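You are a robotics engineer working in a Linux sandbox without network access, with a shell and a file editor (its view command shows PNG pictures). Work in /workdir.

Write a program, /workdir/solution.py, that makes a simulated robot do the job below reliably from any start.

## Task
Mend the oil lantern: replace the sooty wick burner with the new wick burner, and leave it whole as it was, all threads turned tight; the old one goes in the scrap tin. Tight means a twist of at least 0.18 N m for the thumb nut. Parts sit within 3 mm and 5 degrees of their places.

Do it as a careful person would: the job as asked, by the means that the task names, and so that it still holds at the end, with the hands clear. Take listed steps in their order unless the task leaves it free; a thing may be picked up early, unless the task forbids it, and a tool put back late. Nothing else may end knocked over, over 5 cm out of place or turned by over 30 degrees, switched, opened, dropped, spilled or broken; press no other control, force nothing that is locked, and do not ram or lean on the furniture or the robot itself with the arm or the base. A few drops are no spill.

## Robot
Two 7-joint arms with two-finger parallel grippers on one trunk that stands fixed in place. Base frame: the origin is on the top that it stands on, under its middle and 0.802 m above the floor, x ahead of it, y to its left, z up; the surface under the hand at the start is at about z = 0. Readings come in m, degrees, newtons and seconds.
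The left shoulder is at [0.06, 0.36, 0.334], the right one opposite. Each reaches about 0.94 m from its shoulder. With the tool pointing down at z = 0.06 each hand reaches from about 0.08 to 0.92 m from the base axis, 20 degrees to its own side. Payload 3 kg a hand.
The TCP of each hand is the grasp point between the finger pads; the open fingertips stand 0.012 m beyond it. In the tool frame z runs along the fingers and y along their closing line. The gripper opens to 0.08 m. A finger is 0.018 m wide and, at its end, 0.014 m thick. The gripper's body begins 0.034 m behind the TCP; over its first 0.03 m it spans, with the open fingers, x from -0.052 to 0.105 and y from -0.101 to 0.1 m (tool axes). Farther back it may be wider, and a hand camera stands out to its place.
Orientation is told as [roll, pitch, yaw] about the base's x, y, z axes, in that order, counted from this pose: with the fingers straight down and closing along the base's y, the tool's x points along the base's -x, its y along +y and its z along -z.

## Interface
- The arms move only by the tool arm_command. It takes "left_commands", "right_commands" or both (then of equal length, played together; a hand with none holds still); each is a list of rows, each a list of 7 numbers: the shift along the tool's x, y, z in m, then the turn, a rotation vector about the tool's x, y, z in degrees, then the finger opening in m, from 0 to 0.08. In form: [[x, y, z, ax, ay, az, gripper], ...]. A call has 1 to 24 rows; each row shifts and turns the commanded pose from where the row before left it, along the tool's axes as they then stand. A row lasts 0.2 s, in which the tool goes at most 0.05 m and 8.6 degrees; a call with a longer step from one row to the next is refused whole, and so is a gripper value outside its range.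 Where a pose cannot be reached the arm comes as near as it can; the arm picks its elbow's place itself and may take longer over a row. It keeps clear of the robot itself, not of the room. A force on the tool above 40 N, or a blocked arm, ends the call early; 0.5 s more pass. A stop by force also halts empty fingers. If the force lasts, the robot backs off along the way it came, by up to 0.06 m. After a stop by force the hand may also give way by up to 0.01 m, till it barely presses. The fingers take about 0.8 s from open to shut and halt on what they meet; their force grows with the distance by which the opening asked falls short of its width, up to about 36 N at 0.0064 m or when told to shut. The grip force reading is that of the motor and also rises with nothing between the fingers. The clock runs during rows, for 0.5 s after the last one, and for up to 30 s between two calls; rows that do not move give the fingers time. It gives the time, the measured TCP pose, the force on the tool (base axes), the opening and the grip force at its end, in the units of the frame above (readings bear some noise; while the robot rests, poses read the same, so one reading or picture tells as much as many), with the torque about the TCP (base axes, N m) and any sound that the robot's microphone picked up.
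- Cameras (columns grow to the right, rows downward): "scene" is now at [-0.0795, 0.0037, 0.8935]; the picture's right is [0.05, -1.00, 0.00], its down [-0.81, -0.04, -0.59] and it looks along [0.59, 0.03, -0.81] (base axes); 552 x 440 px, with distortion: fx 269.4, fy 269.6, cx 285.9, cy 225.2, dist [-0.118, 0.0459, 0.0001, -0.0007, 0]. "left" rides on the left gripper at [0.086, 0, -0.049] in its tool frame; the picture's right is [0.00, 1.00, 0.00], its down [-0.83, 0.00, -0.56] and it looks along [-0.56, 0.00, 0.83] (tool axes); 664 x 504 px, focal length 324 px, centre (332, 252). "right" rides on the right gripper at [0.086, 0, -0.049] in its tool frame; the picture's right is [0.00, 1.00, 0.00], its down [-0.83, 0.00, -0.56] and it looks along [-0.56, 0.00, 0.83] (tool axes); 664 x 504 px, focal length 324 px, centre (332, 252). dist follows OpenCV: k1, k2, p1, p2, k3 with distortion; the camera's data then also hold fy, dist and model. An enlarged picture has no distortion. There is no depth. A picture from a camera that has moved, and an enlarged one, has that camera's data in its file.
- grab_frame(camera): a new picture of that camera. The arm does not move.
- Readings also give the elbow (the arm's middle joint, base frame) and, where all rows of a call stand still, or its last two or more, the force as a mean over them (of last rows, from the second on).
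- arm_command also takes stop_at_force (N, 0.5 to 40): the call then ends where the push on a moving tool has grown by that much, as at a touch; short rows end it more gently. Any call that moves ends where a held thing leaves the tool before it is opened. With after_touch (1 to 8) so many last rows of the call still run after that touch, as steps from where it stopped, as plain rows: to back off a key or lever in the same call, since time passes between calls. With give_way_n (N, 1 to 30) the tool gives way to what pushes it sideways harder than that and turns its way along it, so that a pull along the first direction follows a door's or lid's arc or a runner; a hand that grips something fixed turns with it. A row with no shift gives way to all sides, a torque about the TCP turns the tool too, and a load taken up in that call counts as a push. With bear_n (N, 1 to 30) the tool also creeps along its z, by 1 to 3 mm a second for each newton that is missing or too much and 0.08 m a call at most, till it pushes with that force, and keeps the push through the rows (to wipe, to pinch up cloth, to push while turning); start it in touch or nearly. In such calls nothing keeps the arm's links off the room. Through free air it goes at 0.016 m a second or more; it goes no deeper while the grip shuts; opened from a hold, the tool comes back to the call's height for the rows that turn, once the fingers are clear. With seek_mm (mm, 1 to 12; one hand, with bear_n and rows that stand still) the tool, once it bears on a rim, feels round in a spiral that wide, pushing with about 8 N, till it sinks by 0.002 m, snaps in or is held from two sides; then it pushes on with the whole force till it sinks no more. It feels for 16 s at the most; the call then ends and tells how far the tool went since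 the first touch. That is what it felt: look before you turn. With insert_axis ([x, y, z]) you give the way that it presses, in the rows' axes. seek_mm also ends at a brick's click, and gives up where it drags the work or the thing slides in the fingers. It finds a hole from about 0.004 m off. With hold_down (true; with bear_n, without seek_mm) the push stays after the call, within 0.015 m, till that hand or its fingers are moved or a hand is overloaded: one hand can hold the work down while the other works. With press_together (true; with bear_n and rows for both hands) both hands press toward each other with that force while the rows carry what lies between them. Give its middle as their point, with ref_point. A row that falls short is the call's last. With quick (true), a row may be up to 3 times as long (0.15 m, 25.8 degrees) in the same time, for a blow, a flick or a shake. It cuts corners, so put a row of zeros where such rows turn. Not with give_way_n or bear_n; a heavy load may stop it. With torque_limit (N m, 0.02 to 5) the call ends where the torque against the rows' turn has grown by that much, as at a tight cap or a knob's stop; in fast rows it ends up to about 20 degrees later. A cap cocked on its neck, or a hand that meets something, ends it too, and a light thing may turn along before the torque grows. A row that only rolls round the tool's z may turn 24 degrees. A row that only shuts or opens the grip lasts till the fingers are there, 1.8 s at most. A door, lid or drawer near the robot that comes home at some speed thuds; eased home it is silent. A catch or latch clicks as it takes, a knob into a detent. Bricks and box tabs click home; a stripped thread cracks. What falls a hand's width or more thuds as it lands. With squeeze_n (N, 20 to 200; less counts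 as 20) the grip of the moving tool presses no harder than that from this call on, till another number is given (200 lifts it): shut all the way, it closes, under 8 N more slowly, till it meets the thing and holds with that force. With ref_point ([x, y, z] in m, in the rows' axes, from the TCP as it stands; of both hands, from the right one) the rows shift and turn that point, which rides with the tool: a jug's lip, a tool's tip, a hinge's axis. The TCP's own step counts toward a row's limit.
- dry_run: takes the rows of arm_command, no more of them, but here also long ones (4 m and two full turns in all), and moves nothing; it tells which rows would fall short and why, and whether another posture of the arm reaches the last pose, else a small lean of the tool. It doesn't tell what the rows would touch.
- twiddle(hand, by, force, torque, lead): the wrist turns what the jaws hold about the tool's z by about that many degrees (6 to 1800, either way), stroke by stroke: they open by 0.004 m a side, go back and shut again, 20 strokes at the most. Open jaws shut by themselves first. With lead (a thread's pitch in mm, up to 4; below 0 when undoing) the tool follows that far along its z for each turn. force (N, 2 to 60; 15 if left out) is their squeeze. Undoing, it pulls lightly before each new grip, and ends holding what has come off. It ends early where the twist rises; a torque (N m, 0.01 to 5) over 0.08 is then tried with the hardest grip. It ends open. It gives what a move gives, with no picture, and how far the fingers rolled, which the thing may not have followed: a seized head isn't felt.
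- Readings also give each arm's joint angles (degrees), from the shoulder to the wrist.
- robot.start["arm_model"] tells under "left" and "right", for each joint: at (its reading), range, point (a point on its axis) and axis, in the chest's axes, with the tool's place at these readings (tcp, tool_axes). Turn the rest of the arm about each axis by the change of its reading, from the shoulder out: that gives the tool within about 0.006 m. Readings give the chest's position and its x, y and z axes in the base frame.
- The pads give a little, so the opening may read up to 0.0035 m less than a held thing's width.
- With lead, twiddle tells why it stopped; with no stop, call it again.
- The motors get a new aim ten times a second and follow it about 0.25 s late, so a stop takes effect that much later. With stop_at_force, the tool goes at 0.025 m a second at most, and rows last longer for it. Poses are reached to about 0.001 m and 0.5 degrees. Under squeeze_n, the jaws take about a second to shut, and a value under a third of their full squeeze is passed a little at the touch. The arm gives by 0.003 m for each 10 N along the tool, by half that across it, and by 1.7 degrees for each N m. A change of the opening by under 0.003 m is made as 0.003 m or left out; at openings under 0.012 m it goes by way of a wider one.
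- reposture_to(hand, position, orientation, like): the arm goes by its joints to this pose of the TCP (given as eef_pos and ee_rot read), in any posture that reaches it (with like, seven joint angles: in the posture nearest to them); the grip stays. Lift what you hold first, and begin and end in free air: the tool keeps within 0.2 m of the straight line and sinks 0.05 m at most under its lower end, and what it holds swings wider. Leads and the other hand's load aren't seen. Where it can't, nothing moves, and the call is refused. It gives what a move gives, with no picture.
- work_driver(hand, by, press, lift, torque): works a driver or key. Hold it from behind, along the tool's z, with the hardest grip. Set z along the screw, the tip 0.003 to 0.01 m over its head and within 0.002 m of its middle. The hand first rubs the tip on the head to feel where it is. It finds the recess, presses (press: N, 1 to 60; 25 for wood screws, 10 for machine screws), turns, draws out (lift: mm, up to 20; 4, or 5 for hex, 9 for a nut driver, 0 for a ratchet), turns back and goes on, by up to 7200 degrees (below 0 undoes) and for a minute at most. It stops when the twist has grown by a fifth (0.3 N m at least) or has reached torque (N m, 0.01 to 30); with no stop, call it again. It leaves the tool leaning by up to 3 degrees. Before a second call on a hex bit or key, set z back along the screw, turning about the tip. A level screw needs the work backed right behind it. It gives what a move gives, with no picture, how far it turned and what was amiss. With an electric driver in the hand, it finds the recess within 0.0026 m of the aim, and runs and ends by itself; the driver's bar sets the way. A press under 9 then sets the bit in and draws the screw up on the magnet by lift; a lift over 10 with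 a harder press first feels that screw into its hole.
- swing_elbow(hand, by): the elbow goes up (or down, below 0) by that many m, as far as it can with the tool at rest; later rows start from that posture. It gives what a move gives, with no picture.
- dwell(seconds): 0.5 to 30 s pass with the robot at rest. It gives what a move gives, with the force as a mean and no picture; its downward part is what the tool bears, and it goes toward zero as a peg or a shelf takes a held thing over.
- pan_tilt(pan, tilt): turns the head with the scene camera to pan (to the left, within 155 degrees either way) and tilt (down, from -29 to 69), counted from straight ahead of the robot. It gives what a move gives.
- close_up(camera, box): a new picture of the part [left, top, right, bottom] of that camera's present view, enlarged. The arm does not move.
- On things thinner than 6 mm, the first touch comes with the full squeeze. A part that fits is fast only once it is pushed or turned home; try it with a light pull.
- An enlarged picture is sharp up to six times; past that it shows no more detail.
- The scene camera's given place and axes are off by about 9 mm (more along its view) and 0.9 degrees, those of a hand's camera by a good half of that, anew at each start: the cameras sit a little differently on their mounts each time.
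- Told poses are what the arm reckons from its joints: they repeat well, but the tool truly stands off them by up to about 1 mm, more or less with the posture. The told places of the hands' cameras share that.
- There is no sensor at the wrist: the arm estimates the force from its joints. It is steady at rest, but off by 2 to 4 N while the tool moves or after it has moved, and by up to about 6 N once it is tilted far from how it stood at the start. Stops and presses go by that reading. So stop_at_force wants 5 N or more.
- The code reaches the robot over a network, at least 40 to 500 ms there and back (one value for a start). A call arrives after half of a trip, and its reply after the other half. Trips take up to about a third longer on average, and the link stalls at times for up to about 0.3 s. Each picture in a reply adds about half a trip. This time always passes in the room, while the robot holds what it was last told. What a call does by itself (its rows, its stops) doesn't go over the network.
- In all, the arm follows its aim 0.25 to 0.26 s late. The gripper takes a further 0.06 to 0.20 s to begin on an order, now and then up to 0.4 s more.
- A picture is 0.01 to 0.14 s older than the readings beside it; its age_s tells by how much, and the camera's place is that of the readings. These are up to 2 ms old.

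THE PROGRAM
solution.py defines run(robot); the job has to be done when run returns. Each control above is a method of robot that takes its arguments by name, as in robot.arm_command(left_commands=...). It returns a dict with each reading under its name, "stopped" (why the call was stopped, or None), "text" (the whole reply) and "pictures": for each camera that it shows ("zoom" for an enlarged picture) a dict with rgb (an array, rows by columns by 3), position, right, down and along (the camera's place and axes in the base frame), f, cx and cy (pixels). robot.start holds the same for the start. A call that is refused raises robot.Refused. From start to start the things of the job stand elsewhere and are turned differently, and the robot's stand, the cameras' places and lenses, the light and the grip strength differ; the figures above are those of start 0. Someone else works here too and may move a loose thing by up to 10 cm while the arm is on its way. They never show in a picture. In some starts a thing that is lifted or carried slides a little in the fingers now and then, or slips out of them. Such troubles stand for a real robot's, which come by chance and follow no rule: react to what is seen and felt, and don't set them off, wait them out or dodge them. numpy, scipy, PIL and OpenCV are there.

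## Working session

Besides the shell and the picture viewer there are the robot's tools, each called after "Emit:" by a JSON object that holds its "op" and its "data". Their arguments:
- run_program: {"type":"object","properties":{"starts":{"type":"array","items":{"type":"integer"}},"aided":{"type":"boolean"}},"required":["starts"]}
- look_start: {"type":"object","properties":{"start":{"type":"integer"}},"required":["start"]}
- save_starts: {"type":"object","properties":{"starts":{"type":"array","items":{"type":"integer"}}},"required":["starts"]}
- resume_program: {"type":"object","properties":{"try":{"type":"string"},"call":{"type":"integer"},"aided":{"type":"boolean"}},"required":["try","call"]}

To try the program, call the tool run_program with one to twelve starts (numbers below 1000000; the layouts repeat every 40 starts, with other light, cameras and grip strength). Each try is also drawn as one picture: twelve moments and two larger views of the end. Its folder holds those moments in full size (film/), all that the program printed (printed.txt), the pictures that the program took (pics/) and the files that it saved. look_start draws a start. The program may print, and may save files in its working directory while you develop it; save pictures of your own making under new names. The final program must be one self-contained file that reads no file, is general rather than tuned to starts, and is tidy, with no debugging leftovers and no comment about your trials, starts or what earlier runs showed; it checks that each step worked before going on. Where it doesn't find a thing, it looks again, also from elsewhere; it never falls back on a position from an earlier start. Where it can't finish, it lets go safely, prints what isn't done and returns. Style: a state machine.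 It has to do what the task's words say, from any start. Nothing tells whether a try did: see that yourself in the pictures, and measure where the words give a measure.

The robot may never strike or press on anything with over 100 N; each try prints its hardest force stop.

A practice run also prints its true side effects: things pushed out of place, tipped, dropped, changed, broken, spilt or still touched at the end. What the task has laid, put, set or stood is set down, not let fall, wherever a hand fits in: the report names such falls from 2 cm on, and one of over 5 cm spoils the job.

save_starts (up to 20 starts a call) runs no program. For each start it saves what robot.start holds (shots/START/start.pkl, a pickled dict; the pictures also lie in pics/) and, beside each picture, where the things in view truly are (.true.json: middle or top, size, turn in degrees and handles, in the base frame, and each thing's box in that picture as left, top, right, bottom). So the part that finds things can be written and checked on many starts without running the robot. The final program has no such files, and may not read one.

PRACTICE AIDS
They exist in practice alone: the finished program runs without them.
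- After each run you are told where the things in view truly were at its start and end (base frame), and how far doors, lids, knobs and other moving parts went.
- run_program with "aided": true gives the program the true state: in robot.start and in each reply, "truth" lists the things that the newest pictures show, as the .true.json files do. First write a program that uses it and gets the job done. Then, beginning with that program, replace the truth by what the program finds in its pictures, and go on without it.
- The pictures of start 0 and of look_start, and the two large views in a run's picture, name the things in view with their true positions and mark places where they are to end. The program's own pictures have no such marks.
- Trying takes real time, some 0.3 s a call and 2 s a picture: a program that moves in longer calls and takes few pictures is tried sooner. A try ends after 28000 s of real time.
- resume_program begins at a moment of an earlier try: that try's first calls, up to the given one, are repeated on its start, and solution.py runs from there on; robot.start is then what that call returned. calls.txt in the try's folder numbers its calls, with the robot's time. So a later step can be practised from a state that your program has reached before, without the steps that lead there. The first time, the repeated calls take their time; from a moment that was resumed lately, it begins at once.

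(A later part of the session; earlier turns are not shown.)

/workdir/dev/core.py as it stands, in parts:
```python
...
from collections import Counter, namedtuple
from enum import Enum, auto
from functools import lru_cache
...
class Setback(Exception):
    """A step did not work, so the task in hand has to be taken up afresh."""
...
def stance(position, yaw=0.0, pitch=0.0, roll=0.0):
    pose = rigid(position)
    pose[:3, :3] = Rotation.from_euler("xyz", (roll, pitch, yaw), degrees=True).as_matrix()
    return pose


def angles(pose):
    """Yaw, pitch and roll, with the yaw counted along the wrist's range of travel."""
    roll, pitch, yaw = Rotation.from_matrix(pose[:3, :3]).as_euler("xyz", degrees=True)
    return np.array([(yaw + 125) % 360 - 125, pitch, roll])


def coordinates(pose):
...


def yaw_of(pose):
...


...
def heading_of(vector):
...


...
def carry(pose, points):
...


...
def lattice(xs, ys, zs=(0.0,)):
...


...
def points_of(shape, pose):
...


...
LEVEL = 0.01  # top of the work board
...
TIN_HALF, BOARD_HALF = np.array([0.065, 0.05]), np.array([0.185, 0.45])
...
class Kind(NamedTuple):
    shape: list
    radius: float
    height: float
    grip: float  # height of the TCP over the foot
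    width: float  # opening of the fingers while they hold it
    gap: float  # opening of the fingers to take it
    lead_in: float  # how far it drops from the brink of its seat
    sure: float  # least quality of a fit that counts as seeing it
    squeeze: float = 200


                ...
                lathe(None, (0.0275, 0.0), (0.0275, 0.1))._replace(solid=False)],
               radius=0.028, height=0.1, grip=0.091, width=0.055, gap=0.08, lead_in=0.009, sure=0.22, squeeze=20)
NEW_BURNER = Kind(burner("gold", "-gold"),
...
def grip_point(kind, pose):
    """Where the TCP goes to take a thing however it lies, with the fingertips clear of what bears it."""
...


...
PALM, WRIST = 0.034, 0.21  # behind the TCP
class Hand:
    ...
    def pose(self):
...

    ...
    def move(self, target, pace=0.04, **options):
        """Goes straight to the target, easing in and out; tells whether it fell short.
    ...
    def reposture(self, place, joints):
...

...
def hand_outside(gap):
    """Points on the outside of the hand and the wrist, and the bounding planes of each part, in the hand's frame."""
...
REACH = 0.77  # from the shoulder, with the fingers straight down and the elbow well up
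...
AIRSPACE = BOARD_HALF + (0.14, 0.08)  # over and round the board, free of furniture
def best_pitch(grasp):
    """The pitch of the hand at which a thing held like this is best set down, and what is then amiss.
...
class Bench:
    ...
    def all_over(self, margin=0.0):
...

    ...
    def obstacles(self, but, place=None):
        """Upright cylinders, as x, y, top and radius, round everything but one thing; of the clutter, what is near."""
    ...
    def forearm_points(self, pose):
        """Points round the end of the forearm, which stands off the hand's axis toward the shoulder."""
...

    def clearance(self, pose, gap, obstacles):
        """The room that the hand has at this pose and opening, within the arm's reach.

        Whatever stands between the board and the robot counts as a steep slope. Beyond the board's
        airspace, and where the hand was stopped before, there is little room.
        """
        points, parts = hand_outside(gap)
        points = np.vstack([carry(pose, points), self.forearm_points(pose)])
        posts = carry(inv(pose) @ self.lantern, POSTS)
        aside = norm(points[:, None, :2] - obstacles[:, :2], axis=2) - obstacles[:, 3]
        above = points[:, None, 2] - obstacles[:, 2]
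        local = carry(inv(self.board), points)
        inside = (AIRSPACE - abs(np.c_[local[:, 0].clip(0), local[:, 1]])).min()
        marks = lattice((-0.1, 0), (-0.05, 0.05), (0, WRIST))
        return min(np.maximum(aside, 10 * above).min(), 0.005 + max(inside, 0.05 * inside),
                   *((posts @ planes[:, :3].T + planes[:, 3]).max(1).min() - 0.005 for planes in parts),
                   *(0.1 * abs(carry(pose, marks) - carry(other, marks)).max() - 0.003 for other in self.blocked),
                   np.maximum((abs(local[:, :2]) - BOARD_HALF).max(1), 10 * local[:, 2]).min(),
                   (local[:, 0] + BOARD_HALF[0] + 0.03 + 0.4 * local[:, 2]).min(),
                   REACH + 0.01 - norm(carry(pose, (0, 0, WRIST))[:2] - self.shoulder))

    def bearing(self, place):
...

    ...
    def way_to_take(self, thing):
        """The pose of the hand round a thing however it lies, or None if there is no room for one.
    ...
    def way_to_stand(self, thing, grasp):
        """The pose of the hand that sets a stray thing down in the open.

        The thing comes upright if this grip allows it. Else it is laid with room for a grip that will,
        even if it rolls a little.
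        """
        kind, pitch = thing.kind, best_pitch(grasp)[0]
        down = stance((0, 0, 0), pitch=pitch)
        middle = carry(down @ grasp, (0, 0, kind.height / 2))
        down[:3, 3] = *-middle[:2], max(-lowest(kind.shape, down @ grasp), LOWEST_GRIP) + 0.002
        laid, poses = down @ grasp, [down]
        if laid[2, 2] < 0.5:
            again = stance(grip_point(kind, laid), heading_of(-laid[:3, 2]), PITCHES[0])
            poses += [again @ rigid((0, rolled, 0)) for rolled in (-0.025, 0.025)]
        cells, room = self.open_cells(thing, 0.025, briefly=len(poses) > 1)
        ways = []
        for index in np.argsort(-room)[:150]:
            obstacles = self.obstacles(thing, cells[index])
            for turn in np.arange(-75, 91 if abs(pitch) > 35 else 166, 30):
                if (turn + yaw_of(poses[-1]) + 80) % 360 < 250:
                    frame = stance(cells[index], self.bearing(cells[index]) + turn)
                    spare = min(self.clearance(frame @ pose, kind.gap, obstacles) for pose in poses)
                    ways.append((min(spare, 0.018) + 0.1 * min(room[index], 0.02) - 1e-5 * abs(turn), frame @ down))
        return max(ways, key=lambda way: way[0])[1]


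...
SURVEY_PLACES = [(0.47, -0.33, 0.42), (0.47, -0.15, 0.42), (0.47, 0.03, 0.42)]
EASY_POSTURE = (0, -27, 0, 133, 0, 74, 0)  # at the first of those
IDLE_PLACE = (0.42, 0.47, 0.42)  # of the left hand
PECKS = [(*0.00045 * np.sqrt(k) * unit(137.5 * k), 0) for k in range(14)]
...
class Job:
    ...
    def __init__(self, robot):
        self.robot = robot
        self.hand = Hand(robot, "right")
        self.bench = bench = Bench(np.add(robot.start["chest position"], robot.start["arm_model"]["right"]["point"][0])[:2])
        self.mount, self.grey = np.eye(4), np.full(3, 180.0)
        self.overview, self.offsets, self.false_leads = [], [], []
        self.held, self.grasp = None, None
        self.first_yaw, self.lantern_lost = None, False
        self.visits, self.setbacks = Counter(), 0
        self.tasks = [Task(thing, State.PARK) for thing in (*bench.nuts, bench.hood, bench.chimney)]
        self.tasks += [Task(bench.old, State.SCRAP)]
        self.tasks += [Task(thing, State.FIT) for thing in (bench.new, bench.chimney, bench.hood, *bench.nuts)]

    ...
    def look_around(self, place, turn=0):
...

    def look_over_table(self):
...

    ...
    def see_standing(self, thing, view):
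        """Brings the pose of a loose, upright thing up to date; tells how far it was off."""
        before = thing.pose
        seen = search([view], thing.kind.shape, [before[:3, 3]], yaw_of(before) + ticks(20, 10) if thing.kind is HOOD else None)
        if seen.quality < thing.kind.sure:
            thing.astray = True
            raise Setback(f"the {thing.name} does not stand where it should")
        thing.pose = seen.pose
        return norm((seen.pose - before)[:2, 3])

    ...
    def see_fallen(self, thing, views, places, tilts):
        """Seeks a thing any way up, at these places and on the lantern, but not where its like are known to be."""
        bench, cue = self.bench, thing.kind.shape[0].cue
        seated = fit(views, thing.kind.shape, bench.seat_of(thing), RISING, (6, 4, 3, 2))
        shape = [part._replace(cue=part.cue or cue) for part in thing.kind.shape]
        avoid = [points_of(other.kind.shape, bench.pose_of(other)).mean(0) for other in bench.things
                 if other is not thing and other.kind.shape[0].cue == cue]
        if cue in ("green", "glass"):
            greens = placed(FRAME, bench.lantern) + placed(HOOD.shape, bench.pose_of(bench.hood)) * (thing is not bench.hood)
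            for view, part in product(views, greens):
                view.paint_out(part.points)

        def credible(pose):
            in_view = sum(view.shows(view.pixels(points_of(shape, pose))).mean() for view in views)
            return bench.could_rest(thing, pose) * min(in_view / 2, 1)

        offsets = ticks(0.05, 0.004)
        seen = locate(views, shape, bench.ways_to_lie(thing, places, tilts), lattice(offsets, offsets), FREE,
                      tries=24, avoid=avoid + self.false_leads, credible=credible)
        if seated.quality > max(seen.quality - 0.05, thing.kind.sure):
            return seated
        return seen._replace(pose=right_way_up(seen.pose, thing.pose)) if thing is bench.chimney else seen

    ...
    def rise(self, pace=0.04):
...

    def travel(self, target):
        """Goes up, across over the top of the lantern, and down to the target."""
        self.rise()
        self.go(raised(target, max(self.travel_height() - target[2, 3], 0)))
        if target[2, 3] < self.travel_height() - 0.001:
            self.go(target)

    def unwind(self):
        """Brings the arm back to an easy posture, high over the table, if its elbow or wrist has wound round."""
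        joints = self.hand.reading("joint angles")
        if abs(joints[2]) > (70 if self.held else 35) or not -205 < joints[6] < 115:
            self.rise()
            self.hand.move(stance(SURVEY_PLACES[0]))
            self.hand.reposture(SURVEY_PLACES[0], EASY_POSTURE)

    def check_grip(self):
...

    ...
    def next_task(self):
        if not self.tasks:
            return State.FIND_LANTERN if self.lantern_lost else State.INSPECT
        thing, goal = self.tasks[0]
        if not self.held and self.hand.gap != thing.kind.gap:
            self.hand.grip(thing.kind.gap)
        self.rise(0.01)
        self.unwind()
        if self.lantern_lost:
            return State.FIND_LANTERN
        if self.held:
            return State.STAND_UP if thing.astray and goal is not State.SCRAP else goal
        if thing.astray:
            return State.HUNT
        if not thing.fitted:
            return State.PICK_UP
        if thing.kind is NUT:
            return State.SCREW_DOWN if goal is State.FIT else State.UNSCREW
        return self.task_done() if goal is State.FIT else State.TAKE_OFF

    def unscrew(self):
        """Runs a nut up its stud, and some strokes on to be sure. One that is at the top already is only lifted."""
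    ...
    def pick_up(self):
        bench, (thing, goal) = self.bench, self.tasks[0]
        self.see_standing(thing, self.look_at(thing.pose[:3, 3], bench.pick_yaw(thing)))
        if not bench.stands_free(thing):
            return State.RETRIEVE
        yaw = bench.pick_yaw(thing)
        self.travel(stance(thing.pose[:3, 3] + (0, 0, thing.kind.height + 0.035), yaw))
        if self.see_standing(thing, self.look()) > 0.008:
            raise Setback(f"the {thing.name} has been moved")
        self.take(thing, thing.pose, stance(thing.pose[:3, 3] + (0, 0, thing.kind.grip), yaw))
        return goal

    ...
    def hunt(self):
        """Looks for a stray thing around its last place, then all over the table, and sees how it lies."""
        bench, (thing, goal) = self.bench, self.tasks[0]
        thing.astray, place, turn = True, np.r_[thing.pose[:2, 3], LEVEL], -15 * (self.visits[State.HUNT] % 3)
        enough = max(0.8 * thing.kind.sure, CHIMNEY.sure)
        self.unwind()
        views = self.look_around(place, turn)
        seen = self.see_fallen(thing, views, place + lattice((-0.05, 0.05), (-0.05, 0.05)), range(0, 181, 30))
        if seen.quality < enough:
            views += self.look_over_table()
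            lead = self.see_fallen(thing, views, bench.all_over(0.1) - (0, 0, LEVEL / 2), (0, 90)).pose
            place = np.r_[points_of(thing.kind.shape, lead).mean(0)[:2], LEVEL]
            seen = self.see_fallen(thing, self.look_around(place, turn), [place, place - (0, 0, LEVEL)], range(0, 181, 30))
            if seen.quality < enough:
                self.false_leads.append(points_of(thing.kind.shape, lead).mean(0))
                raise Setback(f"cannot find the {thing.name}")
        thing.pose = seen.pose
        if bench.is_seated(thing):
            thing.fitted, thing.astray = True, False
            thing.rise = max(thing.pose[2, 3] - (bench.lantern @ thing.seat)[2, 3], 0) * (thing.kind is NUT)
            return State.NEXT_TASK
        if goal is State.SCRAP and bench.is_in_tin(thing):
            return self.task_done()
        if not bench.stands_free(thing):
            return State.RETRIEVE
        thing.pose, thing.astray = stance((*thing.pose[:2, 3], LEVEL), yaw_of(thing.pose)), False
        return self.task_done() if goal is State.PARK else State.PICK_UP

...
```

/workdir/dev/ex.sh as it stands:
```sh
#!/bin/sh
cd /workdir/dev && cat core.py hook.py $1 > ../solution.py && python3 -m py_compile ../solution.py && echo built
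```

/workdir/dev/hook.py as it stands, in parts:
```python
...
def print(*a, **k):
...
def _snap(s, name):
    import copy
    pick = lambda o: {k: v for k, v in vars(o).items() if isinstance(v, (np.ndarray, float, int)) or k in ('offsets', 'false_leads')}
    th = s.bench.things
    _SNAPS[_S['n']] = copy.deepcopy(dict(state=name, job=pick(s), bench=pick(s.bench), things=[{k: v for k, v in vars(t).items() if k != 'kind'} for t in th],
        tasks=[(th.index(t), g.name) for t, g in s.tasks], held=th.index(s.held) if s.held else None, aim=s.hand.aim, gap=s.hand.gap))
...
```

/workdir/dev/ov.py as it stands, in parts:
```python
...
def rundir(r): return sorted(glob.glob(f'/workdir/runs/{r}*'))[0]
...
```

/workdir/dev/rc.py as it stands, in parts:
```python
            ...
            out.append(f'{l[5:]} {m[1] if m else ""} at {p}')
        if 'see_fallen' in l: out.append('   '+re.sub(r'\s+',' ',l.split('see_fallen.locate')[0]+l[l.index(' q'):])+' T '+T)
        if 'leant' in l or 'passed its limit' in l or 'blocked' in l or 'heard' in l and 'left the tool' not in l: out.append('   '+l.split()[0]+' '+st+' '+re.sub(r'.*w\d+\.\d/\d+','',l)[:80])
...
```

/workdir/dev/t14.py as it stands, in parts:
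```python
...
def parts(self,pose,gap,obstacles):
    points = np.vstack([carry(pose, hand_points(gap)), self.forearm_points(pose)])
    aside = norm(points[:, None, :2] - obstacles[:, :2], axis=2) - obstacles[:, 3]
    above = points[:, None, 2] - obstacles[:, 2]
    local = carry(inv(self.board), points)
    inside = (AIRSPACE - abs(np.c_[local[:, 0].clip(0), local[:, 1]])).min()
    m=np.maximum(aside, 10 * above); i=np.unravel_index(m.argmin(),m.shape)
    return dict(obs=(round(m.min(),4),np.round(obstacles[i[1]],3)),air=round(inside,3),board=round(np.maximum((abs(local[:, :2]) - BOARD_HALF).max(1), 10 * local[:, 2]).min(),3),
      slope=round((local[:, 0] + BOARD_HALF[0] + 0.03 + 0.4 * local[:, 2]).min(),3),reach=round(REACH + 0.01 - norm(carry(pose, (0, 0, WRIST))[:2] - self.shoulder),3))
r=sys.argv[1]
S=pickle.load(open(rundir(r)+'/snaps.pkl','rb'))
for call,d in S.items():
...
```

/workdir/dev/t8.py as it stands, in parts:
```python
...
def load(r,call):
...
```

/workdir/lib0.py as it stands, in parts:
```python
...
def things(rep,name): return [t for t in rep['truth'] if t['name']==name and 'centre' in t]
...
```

```bash
cd /workdir/dev; python3 - <<'EOF'
s=open('core.py').read()
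def rep(a,b,n=1):
    global s
    assert s.count(a)==n,(s.count(a),a)
    s=s.replace(a,b)
rep('''    squeeze: float = 200
''','''    plain: float = 0.48  # the same, where it may lie any way up
    squeeze: float = 200
''')
rep('sure=0.22, squeeze=20)','sure=0.22, plain=0.23, squeeze=20)')
rep('max(seen.quality - 0.05, thing.kind.sure):','max(seen.quality - 0.05, thing.kind.plain):')
a=s.index('        enough = max(0.8 * thing.kind.sure'); b=s.index('        thing.pose = seen.pose\n        if bench.is_seated')
s=s[:a]+'''        self.unwind()
        views = self.look_around(place, turn)
        seen = self.see_fallen(thing, views, place + lattice((-0.05, 0.05), (-0.05, 0.05)), range(0, 181, 30))
        if seen.quality < kind.plain:
            lead = self.see_fallen(thing, views + self.look_over_table(), bench.all_over(0.1) - (0, 0, LEVEL / 2), (0, 90))
            middle = points_of(kind.shape, lead.pose).mean(0)
            place = np.r_[middle[:2], LEVEL]
            there = self.see_fallen(thing, self.look_around(place, turn), [place, place - (0, 0, LEVEL)], range(0, 181, 30))
            seen = max(seen, there, key=lambda sighting: sighting.quality)
            if there.quality < kind.plain:
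                self.doubtful = [*self.doubtful[-3:], middle]
            if seen.quality < max(0.7 * kind.plain, kind.sure):
                raise Setback(f"cannot find the {thing.name}")
'''+s[b:]
rep('''        bench, (thing, goal) = self.bench, self.tasks[0]
        thing.astray, place, turn = True,''','''        bench, (thing, goal), kind = self.bench, self.tasks[0], self.tasks[0].thing.kind
        thing.astray, place, turn = True,''')
s=s.replace('self.false_leads','self.doubtful')
rep('''            self.rise()
            self.hand.move(stance(SURVEY_PLACES[0]))
            self.hand.reposture(SURVEY_PLACES[0], EASY_POSTURE)
''','''            self.rise()
            self.hand.move(stance(EASY_PLACE), 0.02)
            with suppress(self.robot.Refused):
                self.hand.reposture(EASY_PLACE, EASY_POSTURE)
            self.check_grip()
''')
rep('(70 if self.held else 35)','(60 if self.held else 35)')
rep('''EASY_POSTURE = (0, -27, 0, 133, 0, 74, 0)  # at the first of those
''','''EASY_PLACE, EASY_POSTURE = (0.72, -0.36, 0.33), (0, 24, 0, 88, 0, 68, 0)
''')
rep('from enum import','from contextlib import suppress\nfrom enum import')
rep('''                   REACH + 0.01 - norm(carry(pose, (0, 0, WRIST))[:2] - self.shoulder))
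''','''                   REACH + 0.01 - norm(carry(pose, (0, 0, WRIST))[:2] - self.shoulder),
                   0.003 * (yaw - self.bearing(pose[:3, 3]) + 107 + min(pitch, 0)))
''')
rep('''        marks = lattice((-0.1, 0), (-0.05, 0.05), (0, WRIST))
''','''        marks, (yaw, pitch, _) = lattice((-0.1, 0), (-0.05, 0.05), (0, WRIST)), angles(pose)
''')
rep('''"""The room that the hand has at this pose and opening, within the arm's reach.''','''"""The room that the hand has at this pose and opening, within the arm's reach and the wrist's travel.''')
rep('''(turn + yaw_of(poses[-1]) + 80) % 360 < 250''','''(turn + yaw_of(poses[-1]) + 60) % 360 < 230''')
open('core.py','w').write(s)
h=open('hook.py').read().replace("'false_leads'","'doubtful'"); open('hook.py','w').write(h)
EOF
sed -i 's/^_SEED, _COUNT, _TASKS, _NEAR, _TUMBLE = .*/_SEED, _COUNT, _TASKS, _NEAR, _TUMBLE = 1, 3, [0, 1, 2, 4, 5, 7, 8, 9], (0.06, 0.11), 0.6/' inj.py; ./ex.sh inj.py
```

```text
built
```

Emit:
{"op": "run_program", "data": {"starts": [51,52,53,54,55,56,57,58], "aided": true}}

```text
start 51: the program ran to its end; ended at 1494 s after 787 calls; force stops 0; side effects: none; picture: runs/040_start51/film.png
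truly, at the start (base frame, m): lantern base middle [0.506, -0.118, 0.088], turned 116.0 degrees; new wick burner middle [0.71, -0.464, 0.033], turned 72.0 degrees; glass chimney middle [0.506, -0.118, 0.1], turned 116.0 degrees; lantern hood middle [0.506, -0.118, 0.17], turned 116.0 degrees; thumb nut middle [0.529, -0.165, 0.163], turned 116.0 degrees; thumb nut middle [0.483, -0.072, 0.163], turned 116.0 degrees; sooty wick burner middle [0.506, -0.118, 0.073], turned 116.0 degrees; scrap tin top [0.598, 0.139, 0.014], turned 90.0 degrees; scrap tin middle [0.598, 0.139, 0.025], turned 90.0 degrees; grey work board middle [0.584, -0.191, 0.01], turned 90.0 degrees; lantern leaflet middle [0.246, -0.088, 0.133], turned 89.0 degrees
truly, at the end (base frame, m): lantern base middle [0.506, -0.118, 0.088], turned 121.0 degrees; new wick burner middle [0.506, -0.118, 0.073], turned 87.0 degrees; glass chimney middle [0.506, -0.118, 0.1], turned 121.0 degrees; lantern hood middle [0.506, -0.119, 0.17], turned 121.0 degrees; thumb nut middle [0.533, -0.163, 0.163], turned 145.0 degrees; thumb nut middle [0.479, -0.074, 0.163], turned -114.0 degrees; sooty wick burner middle [0.6, 0.139, 0.037], turned 145.0 degrees; scrap tin top [0.598, 0.139, 0.014], turned 90.0 degrees
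PARK: the first thumb nut slipped out of the fingers
FIT: the first thumb nut slipped out of the fingers
PICK_UP: the second thumb nut slipped out of the fingers
FIT: the second thumb nut slipped out of the fingers
The lantern is mended.

start 52: the program ran to its end; ended at 1814 s after 836 calls; force stops 0; side effects: none; picture: runs/040_start52/film.png
truly, at the start (base frame, m): lantern base middle [0.734, -0.117, 0.088], turned 89.0 degrees; new wick burner middle [0.65, -0.375, 0.033], turned -84.0 degrees; glass chimney middle [0.734, -0.117, 0.1], turned 89.0 degrees; lantern hood middle [0.734, -0.117, 0.17], turned 89.0 degrees; thumb nut middle [0.733, -0.169, 0.163], turned 89.0 degrees; thumb nut middle [0.735, -0.065, 0.163], turned 89.0 degrees; sooty wick burner middle [0.734, -0.117, 0.073], turned 89.0 degrees; scrap tin top [0.647, 0.185, 0.014], turned 91.0 degrees; scrap tin middle [0.647, 0.185, 0.025], turned 91.0 degrees; lantern leaflet middle [0.293, -0.19, 0.133], turned 100.0 degrees; grey work board middle [0.636, -0.145, 0.01], turned 91.0 degrees; tea towel middle [0.302, -0.529, 0.023], its own corners [[0.409, -0.539, 0.003], [0.346, -0.436, 0.004], [0.346, -0.5, 0.061], [0.174, -0.684, 0.008]], 23% lying open
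truly, at the end (base frame, m): lantern base middle [0.732, -0.116, 0.088], turned 85.0 degrees; new wick burner middle [0.733, -0.116, 0.073], turned 0.0 degrees; glass chimney middle [0.733, -0.115, 0.1], turned 84.0 degrees; lantern hood middle [0.733, -0.115, 0.17], turned 85.0 degrees; thumb nut middle [0.728, -0.168, 0.163], turned 128.0 degrees; thumb nut middle [0.737, -0.064, 0.163], turned -167.0 degrees; sooty wick burner middle [0.652, 0.19, 0.037], turned 42.0 degrees; scrap tin top [0.647, 0.185, 0.014], turned 91.0 degrees; lantern leaflet middle [0.293, -0.19, 0.133], turned 100.0 degrees
PARK: the second thumb nut slipped out of the fingers
FIT: the new burner slipped out of the fingers
FIT: the first thumb nut slipped out of the fingers
RETRIEVE: the first thumb nut slipped out of the fingers
FIT: the first thumb nut slipped out of the fingers
The lantern is mended.

start 53: the program ran to its end; ended at 1558 s after 813 calls; force stops 0; side effects: none; picture: runs/040_start53/film.png
truly, at the start (base frame, m): lantern base middle [0.575, -0.103, 0.088], turned 113.0 degrees; new wick burner middle [0.68, -0.431, 0.033], turned 169.0 degrees; glass chimney middle [0.575, -0.103, 0.1], turned 113.0 degrees; lantern hood middle [0.575, -0.103, 0.17], turned 113.0 degrees; thumb nut middle [0.596, -0.151, 0.163], turned 113.0 degrees; thumb nut middle [0.555, -0.055, 0.163], turned 113.0 degrees; sooty wick burner middle [0.575, -0.103, 0.073], turned 113.0 degrees; scrap tin top [0.608, 0.176, 0.014], turned 90.0 degrees; scrap tin middle [0.608, 0.176, 0.025], turned 90.0 degrees; lantern leaflet middle [0.274, -0.144, 0.133], turned 84.0 degrees; grey work board middle [0.592, -0.154, 0.01], turned 90.0 degrees
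truly, at the end (base frame, m): lantern base middle [0.576, -0.099, 0.088], turned 112.0 degrees; new wick burner middle [0.576, -0.099, 0.073], turned -77.0 degrees; glass chimney middle [0.576, -0.099, 0.1], turned 112.0 degrees; lantern hood middle [0.576, -0.099, 0.17], turned 113.0 degrees; thumb nut middle [0.595, -0.148, 0.163], turned 29.0 degrees; thumb nut middle [0.556, -0.051, 0.163], turned 101.0 degrees; sooty wick burner middle [0.618, 0.178, 0.037], turned -10.0 degrees; scrap tin top [0.608, 0.177, 0.014], turned 90.0 degrees; lantern leaflet middle [0.274, -0.144, 0.133], turned 84.0 degrees
PARK: the second thumb nut slipped out of the fingers
SCRAP: the sooty burner slipped out of the fingers
FIT: the first thumb nut slipped out of the fingers
The lantern is mended.

start 54: the program ran to its end; ended at 1461 s after 779 calls; force stops 0; side effects: none; picture: runs/040_start54/film.png
truly, at the start (base frame, m): lantern base middle [0.681, -0.138, 0.088], turned 59.0 degrees; new wick burner middle [0.594, -0.309, 0.033], turned 66.0 degrees; glass chimney middle [0.681, -0.138, 0.1], turned 59.0 degrees; lantern hood middle [0.681, -0.138, 0.17], turned 59.0 degrees; thumb nut middle [0.654, -0.183, 0.163], turned 59.0 degrees; thumb nut middle [0.707, -0.094, 0.163], turned 59.0 degrees; sooty wick burner middle [0.681, -0.138, 0.073], turned 59.0 degrees; scrap tin top [0.646, 0.223, 0.014], turned 91.0 degrees; scrap tin middle [0.646, 0.223, 0.025], turned 91.0 degrees; lantern leaflet middle [0.298, -0.127, 0.133], turned 98.0 degrees; grey work board middle [0.634, -0.107, 0.01], turned 91.0 degrees
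truly, at the end (base frame, m): lantern base middle [0.682, -0.138, 0.088], turned 56.0 degrees; new wick burner middle [0.681, -0.138, 0.073], turned 82.0 degrees; glass chimney middle [0.682, -0.138, 0.1], turned 55.0 degrees; lantern hood middle [0.682, -0.138, 0.17], turned 56.0 degrees; thumb nut middle [0.652, -0.181, 0.163], turned 108.0 degrees; thumb nut middle [0.711, -0.095, 0.163], turned -2.0 degrees; sooty wick burner middle [0.655, 0.23, 0.037], turned -11.0 degrees; scrap tin top [0.646, 0.223, 0.014], turned 91.0 degrees; lantern leaflet middle [0.298, -0.127, 0.133], turned 98.0 degrees
UNSCREW: the lantern is not where it was
SCRAP: the sooty burner slipped out of the fingers
PICK_UP: the hood has been moved
FIT: the first thumb nut slipped out of the fingers
FIT: the second thumb nut slipped out of the fingers
The lantern is mended.

start 55: the program ran to its end; ended at 2160 s after 731 calls; force stops 0; side effects: lantern burner on the floor; picture: runs/040_start55/film.png
truly, at the start (base frame, m): lantern base middle [0.561, -0.101, 0.088], turned 100.0 degrees; new wick burner middle [0.766, -0.219, 0.033], turned -172.0 degrees; glass chimney middle [0.561, -0.101, 0.1], turned 100.0 degrees; lantern hood middle [0.561, -0.101, 0.17], turned 100.0 degrees; thumb nut middle [0.57, -0.152, 0.163], turned 100.0 degrees; thumb nut middle [0.552, -0.05, 0.163], turned 100.0 degrees; sooty wick burner middle [0.561, -0.101, 0.073], turned 100.0 degrees; scrap tin top [0.651, 0.167, 0.014], turned 90.0 degrees; scrap tin middle [0.651, 0.167, 0.025], turned 90.0 degrees; lantern leaflet middle [0.304, -0.06, 0.133], turned 93.0 degrees; grey work board middle [0.637, -0.163, 0.01], turned 90.0 degrees
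truly, at the end (base frame, m): lantern base middle [0.556, -0.097, 0.088], turned 104.0 degrees; new wick burner middle [1.357, -0.711, -0.786], turned -137.0 degrees; glass chimney middle [0.543, -0.294, 0.06], turned 42.0 degrees; lantern hood middle [0.584, -0.443, 0.029], turned 81.0 degrees; thumb nut middle [0.693, -0.242, 0.018], turned 68.0 degrees; thumb nut middle [0.719, -0.538, 0.018], turned -171.0 degrees; sooty wick burner middle [0.657, 0.171, 0.03], turned 87.0 degrees; scrap tin top [0.651, 0.167, 0.014], turned 90.0 degrees
PARK: the second thumb nut slipped out of the fingers
SCRAP: the sooty burner slipped out of the fingers
FIT: the new burner slipped out of the fingers
HUNT: cannot find the new burner
SHOVE: there is no room to get at the new burner
HUNT: cannot find the new burner
HUNT: cannot find the new burner
HUNT: cannot find the new burner
HUNT: cannot find the new burner
HUNT: cannot find the new burner
HUNT: cannot find the new burner
HUNT: cannot find the new burner
HUNT: cannot find the new burner
HUNT: cannot find the new burner
HUNT: cannot find the new burner
HUNT: cannot find the new burner
HUNT: cannot find the new burner
HUNT: cannot find the new burner
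SHOVE: there is no room to get at the new burner
Not done: fit the new burner.
Not done: fit the chimney.
Not done: fit the hood.
Not done: fit the first thumb nut.
Not done: fit the second thumb nut.

start 56: the program ran to its end; ended at 1674 s after 584 calls; force stops 0; side effects: none; picture: runs/040_start56/film.png
truly, at the start (base frame, m): lantern base middle [0.726, -0.222, 0.088], turned 61.0 degrees; new wick burner middle [0.613, -0.361, 0.033], turned -116.0 degrees; glass chimney middle [0.726, -0.222, 0.1], turned 61.0 degrees; lantern hood middle [0.726, -0.222, 0.17], turned 61.0 degrees; thumb nut middle [0.701, -0.268, 0.163], turned 61.0 degrees; thumb nut middle [0.751, -0.177, 0.163], turned 61.0 degrees; sooty wick burner middle [0.726, -0.222, 0.073], turned 61.0 degrees; scrap tin top [0.6, -0.034, 0.014], turned 24.0 degrees; lantern leaflet middle [0.32, -0.242, 0.133], turned 92.0 degrees; scrap tin middle [0.6, -0.034, 0.025], turned 24.0 degrees; tea towel middle [0.302, -0.579, 0.023], its own corners [[0.409, -0.589, 0.003], [0.346, -0.486, 0.004], [0.346, -0.55, 0.061], [0.174, -0.734, 0.008]], 23% lying open
truly, at the end (base frame, m): lantern base middle [0.724, -0.218, 0.088], turned 63.0 degrees; new wick burner middle [0.613, -0.361, 0.033], turned -116.0 degrees; glass chimney middle [0.724, -0.217, 0.1], turned 63.0 degrees; lantern hood middle [0.566, -0.503, 0.032], turned -121.0 degrees; thumb nut middle [0.547, -0.305, 0.018], turned 62.0 degrees; thumb nut middle [0.538, -0.165, 0.018], turned 58.0 degrees; sooty wick burner middle [0.724, -0.218, 0.073], turned 63.0 degrees; scrap tin top [0.6, -0.034, 0.014], turned 24.0 degrees; lantern leaflet middle [0.32, -0.242, 0.133], turned 92.0 degrees
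PARK: the hood slipped out of the fingers
Not done: park the hood.
Not done: park the chimney.
Not done: scrap the sooty burner.
Not done: fit the new burner.
Not done: fit the chimney.
Not done: fit the hood.
Not done: fit the first thumb nut.
Not done: fit the second thumb nut.

start 57: the program ran to its end; ended at 1430 s after 530 calls; force stops 0; side effects: lantern worn was dropped, not set down; picture: runs/040_start57/film.png
truly, at the start (base frame, m): lantern base middle [0.592, -0.049, 0.088], turned 59.0 degrees; new wick burner middle [0.592, -0.282, 0.033], turned 27.0 degrees; glass chimney middle [0.592, -0.049, 0.1], turned 59.0 degrees; lantern hood middle [0.592, -0.049, 0.17], turned 59.0 degrees; thumb nut middle [0.566, -0.094, 0.163], turned 59.0 degrees; thumb nut middle [0.619, -0.005, 0.163], turned 59.0 degrees; sooty wick burner middle [0.592, -0.049, 0.073], turned 59.0 degrees; scrap tin top [0.599, 0.23, 0.014], turned 89.0 degrees; scrap tin middle [0.599, 0.23, 0.025], turned 89.0 degrees; grey work board middle [0.581, -0.1, 0.01], turned 89.0 degrees
truly, at the end (base frame, m): lantern base middle [0.591, -0.042, 0.088], turned 65.0 degrees; new wick burner middle [0.592, -0.282, 0.033], turned 27.0 degrees; glass chimney middle [0.488, 0.122, 0.06], turned 82.0 degrees; lantern hood middle [0.715, 0.032, 0.029], turned -21.0 degrees; thumb nut middle [0.684, -0.401, 0.018], turned -109.0 degrees; thumb nut middle [0.685, -0.21, 0.018], turned 66.0 degrees; sooty wick burner middle [0.497, 0.066, 0.026], turned -144.0 degrees; scrap tin top [0.599, 0.234, 0.014], turned 88.0 degrees
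PARK: the first thumb nut slipped out of the fingers
STAND_UP: the first thumb nut slipped out of the fingers
PARK: the hood slipped out of the fingers
SHOVE: the hand was stopped on its way
SHOVE: the hand was stopped on its way
SCRAP: the sooty burner slipped out of the fingers
SHOVE: there is no room to get at the sooty burner
SHOVE: there is no room to get at the sooty burner
SHOVE: there is no room to get at the sooty burner
SHOVE: there is no room to get at the sooty burner
SHOVE: there is no room to get at the sooty burner
SHOVE: there is no room to get at the sooty burner
SHOVE: there is no room to get at the sooty burner
SHOVE: there is no room to get at the sooty burner
SHOVE: there is no room to get at the sooty burner
SHOVE: there is no room to get at the sooty burner
SHOVE: there is no room to get at the sooty burner
SHOVE: there is no room to get at the sooty burner
SHOVE: there is no room to get at the sooty burner
SHOVE: there is no room to get at the sooty burner
SHOVE: there is no room to get at the sooty burner
SHOVE: there is no room to get at the sooty burner
Not done: scrap the sooty burner.
Not done: fit the new burner.
Not done: fit the chimney.
Not done: fit the hood.
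Not done: fit the first thumb nut.
Not done: fit the second thumb nut.

start 58: the program ran to its end; ended at 2394 s after 732 calls; force stops 0; side effects: lantern worn on the floor; picture: runs/040_start58/film.png
truly, at the start (base frame, m): lantern base middle [0.6, -0.04, 0.088], turned 97.0 degrees; new wick burner middle [0.631, -0.43, 0.033], turned -162.0 degrees; glass chimney middle [0.6, -0.04, 0.1], turned 97.0 degrees; lantern hood middle [0.6, -0.04, 0.17], turned 97.0 degrees; thumb nut middle [0.606, -0.092, 0.163], turned 97.0 degrees; thumb nut middle [0.594, 0.011, 0.163], turned 97.0 degrees; sooty wick burner middle [0.6, -0.04, 0.073], turned 97.0 degrees; scrap tin top [0.594, 0.162, 0.014], turned 91.0 degrees; scrap tin middle [0.594, 0.162, 0.025], turned 91.0 degrees; grey work board middle [0.584, -0.168, 0.01], turned 91.0 degrees; lantern leaflet middle [0.261, -0.172, 0.133], turned 86.0 degrees
truly, at the end (base frame, m): lantern base middle [0.596, -0.041, 0.088], turned 52.0 degrees; new wick burner middle [0.631, -0.43, 0.033], turned -162.0 degrees; glass chimney middle [0.681, -0.216, 0.06], turned 43.0 degrees; lantern hood middle [0.523, -0.295, 0.029], turned -97.0 degrees; thumb nut middle [0.714, -0.396, 0.018], turned 52.0 degrees; thumb nut middle [0.554, -0.429, 0.018], turned 71.0 degrees; sooty wick burner middle [2.275, -0.539, -0.779], turned 120.0 degrees; scrap tin top [0.594, 0.162, 0.014], turned 91.0 degrees; lantern leaflet middle [0.261, -0.172, 0.133], turned 86.0 degrees
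PARK: the second thumb nut slipped out of the fingers
PARK: the hood slipped out of the fingers
STAND_UP: the hood slipped out of the fingers
TAKE_OFF: the sooty burner slipped out of the fingers
HUNT: the hand was stopped on its way
HUNT: the hand was stopped on its way
HUNT: cannot find the sooty burner
HUNT: the hand was stopped on its way
HUNT: the hand was stopped on its way
HUNT: the hand was stopped on its way
HUNT: the hand was stopped on its way
HUNT: the hand was stopped on its way
HUNT: the hand was stopped on its way
HUNT: the hand was stopped on its way
HUNT: the hand was stopped on its way
HUNT: the hand was stopped on its way
HUNT: the hand was stopped on its way
HUNT: the hand was stopped on its way
Not done: scrap the sooty burner.
Not done: fit the new burner.
Not done: fit the chimney.
Not done: fit the hood.
Not done: fit the first thumb nut.
Not done: fit the second thumb nut.
```

```bash
cd /workdir/dev; sed -i "s/if 'see_fallen' in l:/if 'see_fallen.locate' in l:/" rc.py; N=22 python3 rc.py 040_start56 040_start57 040_start58| cut -c1-150;  ./lg.sh 040_start54 'not where it was' 1 1 L,n 12 | cut -c1-170
```

```text
--- 040_start56
TESTDROP hood False 0.06793436298070991
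PARK: the hood slipped out of the fingers #242 at [698, -282, 219]
    [84] q0.85 15.2s tilt154 head79 mid[ 745. -391. 25.] T hd(746,-392,-16 y-52 t154)
   RETRIEVE@249
   SHOVE@249
    [86] q0.85 11.0s tilt123 head40 mid[ 734. -396. 31.] T hd(731,-398,-9 y-54 t123)
   RETRIEVE@265
   STAND_UP@272
    [88] q0.72 10.0s tilt109 head-31 mid[ 571. -505. 31.] T hd(567,-502,-1 y-121 t110)
   RETRIEVE@285
   STAND_UP@293
    [90] q0.73 8.3s tilt109 head-31 mid[ 570. -507. 30.] T hd(566,-503,-1 y-121 t110)
   RETRIEVE@306
   STAND_UP@314
    [92] q0.75 9.2s tilt109 head-31 mid[ 569. -507. 31.] T hd(566,-504,-1 y-121 t110)
   RETRIEVE@329
   STAND_UP@336
    [94] q0.71 11.1s tilt109 head-31 mid[ 571. -507. 31.] T hd(567,-503,-1 y-120 t110)
   RETRIEVE@349
   STAND_UP@357
    [96] q0.71 10.8s tilt109 head-31 mid[ 570. -508. 31.] T hd(566,-504,-1 y-121 t110)
   RETRIEVE@372
--- 040_start57
   #122 PARK  J13,14,8,116,-2,50,10  heard: thud
TESTDROP first thumb nut False 0.101434522776441
PARK: the first thumb nut slipped out of the fingers #123 at [614, -148, 232]
    [44] q0.61 5.5s tilt4 head-57 mid[ 614. -147. 18.] T n(614,-148,10 y67) n(618,-6,155 y58)
   RETRIEVE@130
   STAND_UP@137
STAND_UP: the first thumb nut slipped out of the fingers #138 at [683, -400, 232]
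    [46] q0.89 6.0s tilt1 head171 mid[ 684. -401. 18.] T n(684,-401,10 y-109) n(618,-6,155 y58)
TESTDROP hood True 0.0604495853298704
PARK: the hood slipped out of the fingers #261 at [577, -98, 238]
    [86] q0.81 16.1s tilt154 head175 mid[ 665. -150. 24.] T hd(668,-150,-18 y-23 t154)
   RETRIEVE@268
   SHOVE@268
    [88] q0.70 13.7s tilt154 head-152 mid[ 677. -114. 24.] T hd(679,-113,-16 y-20 t154)
   RETRIEVE@284
   SHOVE@284
    [90] q0.65 13.9s tilt154 head-142 mid[685. -67. 25.] T hd(688,-65,-17 y-9 t155)
   RETRIEVE@300
   SHOVE@300
    [92] q0.67 11.7s tilt137 head-121 mid[690. -43. 28.] T hd(692,-40,-15 y-17 t138)
   RETRIEVE@317
   SHOVE@317
--- 040_start58
PARK: the second thumb nut slipped out of the fingers #228 at [553, -429, 80]
    [81] q0.79 4.5s tilt1 head-56 mid[ 553. -429. 18.] T n(714,-396,10 y52) n(554,-429,10 y71)
TESTDROP hood True 0.0711687393707674
PARK: the hood slipped out of the fingers #248 at [576, -110, 239]
    [84] q0.92 16.7s tilt154 head68 mid[ 509. -147. 25.] T hd(509,-149,-7 y172 t154)
   RETRIEVE@255
   SHOVE@255
    [86] q0.75 10.8s tilt109 head78 mid[ 515. -196. 30.] T hd(514,-201,-1 y168 t110)
   RETRIEVE@271
   STAND_UP@278
STAND_UP: the hood slipped out of the fingers #279 at [537, -234, 219]
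    [88] q0.42 10.1s tilt109 head-115 mid[ 614. -228. 31.] T hd(641,-234,-1 y-25 t110)
    [90] q0.80 25.4s tilt109 head-115 mid[ 639. -239. 30.] T hd(641,-234,-1 y-25 t110)
    [92] q0.78 8.9s tilt110 head-115 mid[ 639. -239. 30.] T hd(641,-234,-1 y-25 t110)
   RETRIEVE@299
   STAND_UP@306
    [94] q0.78 12.2s tilt109 head-153 mid[ 603. -250. 30.] T hd(608,-247,-1 y-63 t110)
   RETRIEVE@319
   STAND_UP@326
    [96] q0.77 11.5s tilt109 head-153 mid[ 603. -249. 30.] T hd(609,-246,-1 y-63 t110)
   RETRIEVE@339
   STAND_UP@346
#162 295s r 12r (705.8,-93.2,174.4) y14.8 p-0.1 r0.1 e[0. 0.3 0.4] [0. 0.3 0.1] F[0.1 0.6 0.5] Tz-0.01 w36.1/36 J11,37,14,90,-10,55,13
#163 T L(680,-139,10 y60) n(537,-5,10 y87) n(706,-94,158 y-117)
 [60] see_lantern.fit [163] (678.7,-138.8,10.0) y59.9 q0.78 0.1s
 [61] see_seated.fit [163] (705.4,-93.5,156.6) y59.9 q0.79 0.0s
#164 296s r 2r (705.4,-93.5,173.6) y14.9 e[0.2 -0.5 -0.5] [-0.2 0.2 0.2] F[-0.1 -0.1 -0.2] Tz0.07 w36.1/36 J11,37,14,90,-10,54,13
#165 298s r 2r (705.5,-93.8,173.3) y14.8 p0.1 r0.1 e[-0. 0.3 -0. ] [-0.1 0.1 0.1] F[-0.1 -0.6 0.1] Tz0.09 w24.6/0 J11,37,14,90,-10,54,13 sque200
#166 301s r 11r (705.5,-93.8,173.3) y14.8 p0.1 r0.1 e[0.3 0.2 0.5] [0. 0.1 -0.1] F[0.3 0.9 0.2] Tz-0.05 w35.6/36 J11,37,14,90,-10,55,14
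#167 302s r 2r (705.5,-93.8,173.3) y14.8 p0.1 r0.1 e[0.3 0.4 0.4] [0. 0.1 -0.1] F[0.3 1.7 0.2] Tz-0.01 w24.1/0 J11,37,14,90,-10,55,14 sque200
#168 305s r 11r (705.5,-93.8,173.3) y14.8 p0.1 r0.1 e[0.3 -0.1 0.7] [-0.1 -0.2 -0.1] F[0.8 1.5 -0.7] Tz0.29 w36.1/36 J11,37,14,90,-11,54,14
#169 T L(680,-139,10 y60) n(537,-5,10 y87) n(706,-94,158 y64)
 [62] see_lantern.fit [169] (679.3,-138.4,10.0) y59.7 q0.43 0.1s
 [63] see_lantern.locate [169] (680.2,-137.2,10.0) y59.4 q0.42 0.5s
!!!! UNSCREW: the lantern is not where it was
== NEXT_TASK second thumb nut t=305 call 169
```

```bash
cd /workdir/dev; cat > t14.py <<'EOF'
from t8 import *
def parts(self,pose,gap,obstacles):
    pts,pl=hand_outside(gap)
    points = np.vstack([carry(pose, pts), self.forearm_points(pose)])
    aside = norm(points[:, None, :2] - obstacles[:, :2], axis=2) - obstacles[:, 3]
    above = points[:, None, 2] - obstacles[:, 2]
    local = carry(inv(self.board), points)
    inside = (AIRSPACE - abs(np.c_[local[:, 0].clip(0), local[:, 1]])).min()
    m=np.maximum(aside, 10 * above); i=np.unravel_index(m.argmin(),m.shape); yaw,pitch,_=angles(pose)
    return f"obs {m.min():.4f} {np.round(obstacles[i[1]],3)} air {inside:.3f} board {np.maximum((abs(local[:, :2]) - BOARD_HALF).max(1), 10 * local[:, 2]).min():.3f} slope {(local[:, 0] + BOARD_HALF[0] + 0.03 + 0.4 * local[:, 2]).min():.3f} reach {REACH + 0.01 - norm(carry(pose, (0, 0, WRIST))[:2] - self.shoulder):.3f} all {self.clearance(pose,gap,obstacles):.4f}"
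if __name__=='__main__':
  r=sys.argv[1]
  S=pickle.load(open(rundir(r)+'/snaps.pkl','rb'))
  for call,d in list(S.items()):
    if d['state']!='retrieve' or not int(sys.argv[2])<=call<=int(sys.argv[3]): continue
    b=load(r,call); thing=b.things[d['tasks'][0][0]]; pose=thing.pose; kind=thing.kind
    h=b.way_to_take(thing)
    place = grip_point(kind,pose)
    yaw=heading_of(-pose[:3,2]); hand=stance(place,yaw,-33); g=inv(hand)@pose
    print(call,thing.name,None if h is None else (np.round(coordinates(h),3),best_pitch(inv(h)@pose)),'want',round(yaw_of(hand)),'bearing',round(b.bearing(place)),best_pitch(g),'palm',round(points_of(kind.shape,g)[:,2].max(),4),parts(b,hand,kind.gap,b.obstacles(thing)), len(b.blocked))
EOF
python3 t14.py 040_start56 260 310; python3 t14.py 040_start58 260 330; ./lg.sh 040_start56 '== RETRIEVE' 20 3 hd | cut -c1-150
```

```text
265 hood (array([ 0.736, -0.395,  0.037, 39.841, 30.   ,  0.   ]), (np.int64(-3), np.float64(40.95277827765786))) want 220 bearing -3 (np.int64(0), np.float64(40.802778277657865)) palm 0.0372 obs 0.0014 [ 0.723 -0.219  0.05   0.068] air 0.053 board 0.041 slope 0.273 reach 0.015 all 0.0014 0
285 hood (array([  0.573,  -0.507,   0.03 , -31.014,  15.   ,  -0.   ]), (np.int64(-3), np.float64(42.51528464757836))) want 149 bearing -16 (np.int64(57), np.float64(40.71528464757834)) palm 0.0223 obs 0.0562 [ 0.612 -0.361  0.056  0.016] air 0.068 board 0.047 slope 0.126 reach 0.135 all 0.0473 0
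306 hood (array([  0.572,  -0.508,   0.029, -30.692,  15.   ,   0.   ]), (np.int64(-3), np.float64(43.01830875417567))) want 149 bearing -16 (np.int64(57), np.float64(41.218308754175524)) palm 0.0225 obs 0.0566 [ 0.612 -0.361  0.056  0.016] air 0.067 board 0.043 slope 0.126 reach 0.135 all 0.0432 0
271 hood (array([ 0.515, -0.193,  0.029, 77.538, 15.   ,  0.   ]), (np.int64(-3), np.float64(43.44245483930154))) want -102 bearing 20 (np.int64(57), np.float64(41.6424548393015)) palm 0.0225 obs -0.0242 [ 0.599 -0.042  0.05   0.068] air 0.277 board 0.044 slope 0.067 reach 0.225 all -0.1457 0
299 hood (array([  0.637,  -0.241,   0.029,  65.168, -15.   ,   0.   ]), (np.int64(6), np.float64(43.5896798842946))) want 65 bearing 12 (np.int64(57), np.float64(42.06032011570549)) palm 0.0227 obs 0.0523 [ 0.631 -0.432  0.056  0.016] air 0.175 board 0.044 slope 0.132 reach 0.250 all 0.0443 0
319 hood (array([  0.601,  -0.251,   0.029,  26.885, -15.   ,   0.   ]), (np.int64(3), np.float64(43.41487105498151))) want 27 bearing 11 (np.int64(57), np.float64(41.61487105498153)) palm 0.0225 obs 0.0557 [ 0.631 -0.432  0.056  0.016] air 0.256 board 0.044 slope 0.041 reach 0.337 all 0.0415 0
== RETRIEVE hood t=622 call 285
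#286 637s r 16r (584.2,-523.6,202.9) y51.9 p7.4 r0.1 e[-0.3 -0.2 0.2] [0.2 -0. 0. ] F[0.2 0.8 0.1] Tz0.09 w51.6/52 J3,12,-19,124,-4,48,-65
#287 640s r 16r (583.8,-513.5,203.0) y-31.0 p15.0 r0.0 e[0.4 0.1 0.2] [0. -0. -0.1] F[-0.7 2. -1. ] Tz0.0 w51.6/52 J9,18,-28,114,13,65,5
#288 643s r 7r (583.8,-513.5,108.0) y-31.0 p15.0 r-0.0 e[-0.6 0.1 -0.6] [0. -0. -0.1] F[0.6 3.6 1.4] Tz0.24 w51.6/52 J6,28,-24,116,18,54,1
#289 645s r 10r (583.8,-513.4,78.0) y-31.0 p15.0 r-0.0 e[0.4 0.5 -0.3] [0. -0. -0.1] F[-1.9 2.6 -1. ] Tz0.21 w51.6/52 J6,32,-24,115,21,52,-0 stop8
#290 649s r 14r (572.7,-506.7,29.7) y-31.0 p15.0 r-0.0 e[0. 0.8 0. ] [0. -0. -0.1] F[-0.6 3.3 -1.4] Tz0.21 w51.6/52 J5,36,-22,117,24,46,-2 stop8
#291 650s r 2r (572.7,-506.3,29.7) y-31.0 p15.0 r-0.1 e[0. 0.3 0. ] [0. 0.1 0.4] F[0.1 2.8 -0.5] Tz0.18 w37.0/0 J5,36,-22,117,24,46,-3 sque200
#292 656s r 21r (583.8,-512.9,78.0) y-31.0 p15.0 r-0.1 e[0.4 0.3 0.2] [0.1 0.1 0.4] F[-0.8 1.3 -3.5] Tz-0.07 w37.0/0 J6,32,-24,115,21,52,-1 stop10
#293 660s r 19r (584.0,-512.7,218.1) y-31.0 p15.1 r0.1 e[-0.2 -0.6 -0. ] [0.1 0. 0.3] F[-0.7 2.9 -4.6] Tz-0.01 w37.0/0 J8,17,-27,114,12,67,6
== NEXT_TASK hood t=660 call 293
== STAND_UP hood t=660 call 293
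#294 666s r 7r (565.6,-504.4,218.1) y-30.8 p-3.0 r-0.0 e[0.4 -0. 0.1] [-0. -0.1 -0.2] F[0. 2.4 -0.9] Tz0.02 w37.0/0 J13,4,-28,133,2,40,14
#295 669s r 11r (565.5,-504.4,83.8) y-30.8 p-3.0 r-0.0 e[-0.6 -0.1 0. ] [-0.1 0.1 0.2] F[-0.5 2. -0.7] Tz0.12 w37.0/0 J8,23,-22,134,19,24,1
#296 672s r 11r (565.6,-504.4,52.8) y-30.8 p-3.0 r-0.0 e[0.3 0. 0. ] [-0.1 0.1 0.2] F[-0.9 -0.7 0.4] Tz0.28 w37.0/0 J6,28,-19,132,23,20,-1 stop8
#297 675s r 15r (565.6,-504.2,30.3) y-30.8 p-2.9 r0.1 e[0.6 0. 8.1] [-0.1 0. 0.1] F[-0.5 1.1 0.5] Tz0.11 w37.0/0 J4,30,-17,131,24,19,-2 stop5 row 12 :
#298 676s r 3r (565.6,-504.2,38.4) y-30.8 p-2.9 r0.1 e[-0.4 -0.1 0.3] [0. -0.1 -0.3] F[0.9 1.1 0.6] Tz0.22 w52.0/52 J5,30,-18,132,23,18,-1
#299 679s r 9r (565.6,-504.2,84.9) y-30.8 p-2.9 r0.1 e[0. 0. 0.3] [0. -0.2 -0.3] F[-0.8 0.3 -1.3] Tz-0.15 w52.0/52 J9,23,-22,134,18,24,2
== HUNT hood t=679 call 299
#300 681s r 7r (565.6,-504.2,203.0) y-30.8 p-3.0 r-0.1 e[-0.7 -0.1 0. ] [0. 0. -0.1] F[-0.1 0.5 -2.4] Tz-0.1 w52.0/52 J14,6,-30,133,4,38,13
#301 684s r 14r (553.2,-431.8,203.0) y-100.2 e[0.1 0.2 0.3] [-0.1 0.1 0. ] F[2. 0.1 -1.1] Tz0.11 w52.0/52 J21,3,-30,137,2,41,90
#302 T hd(566,-503,-1 y-121 t110)
```

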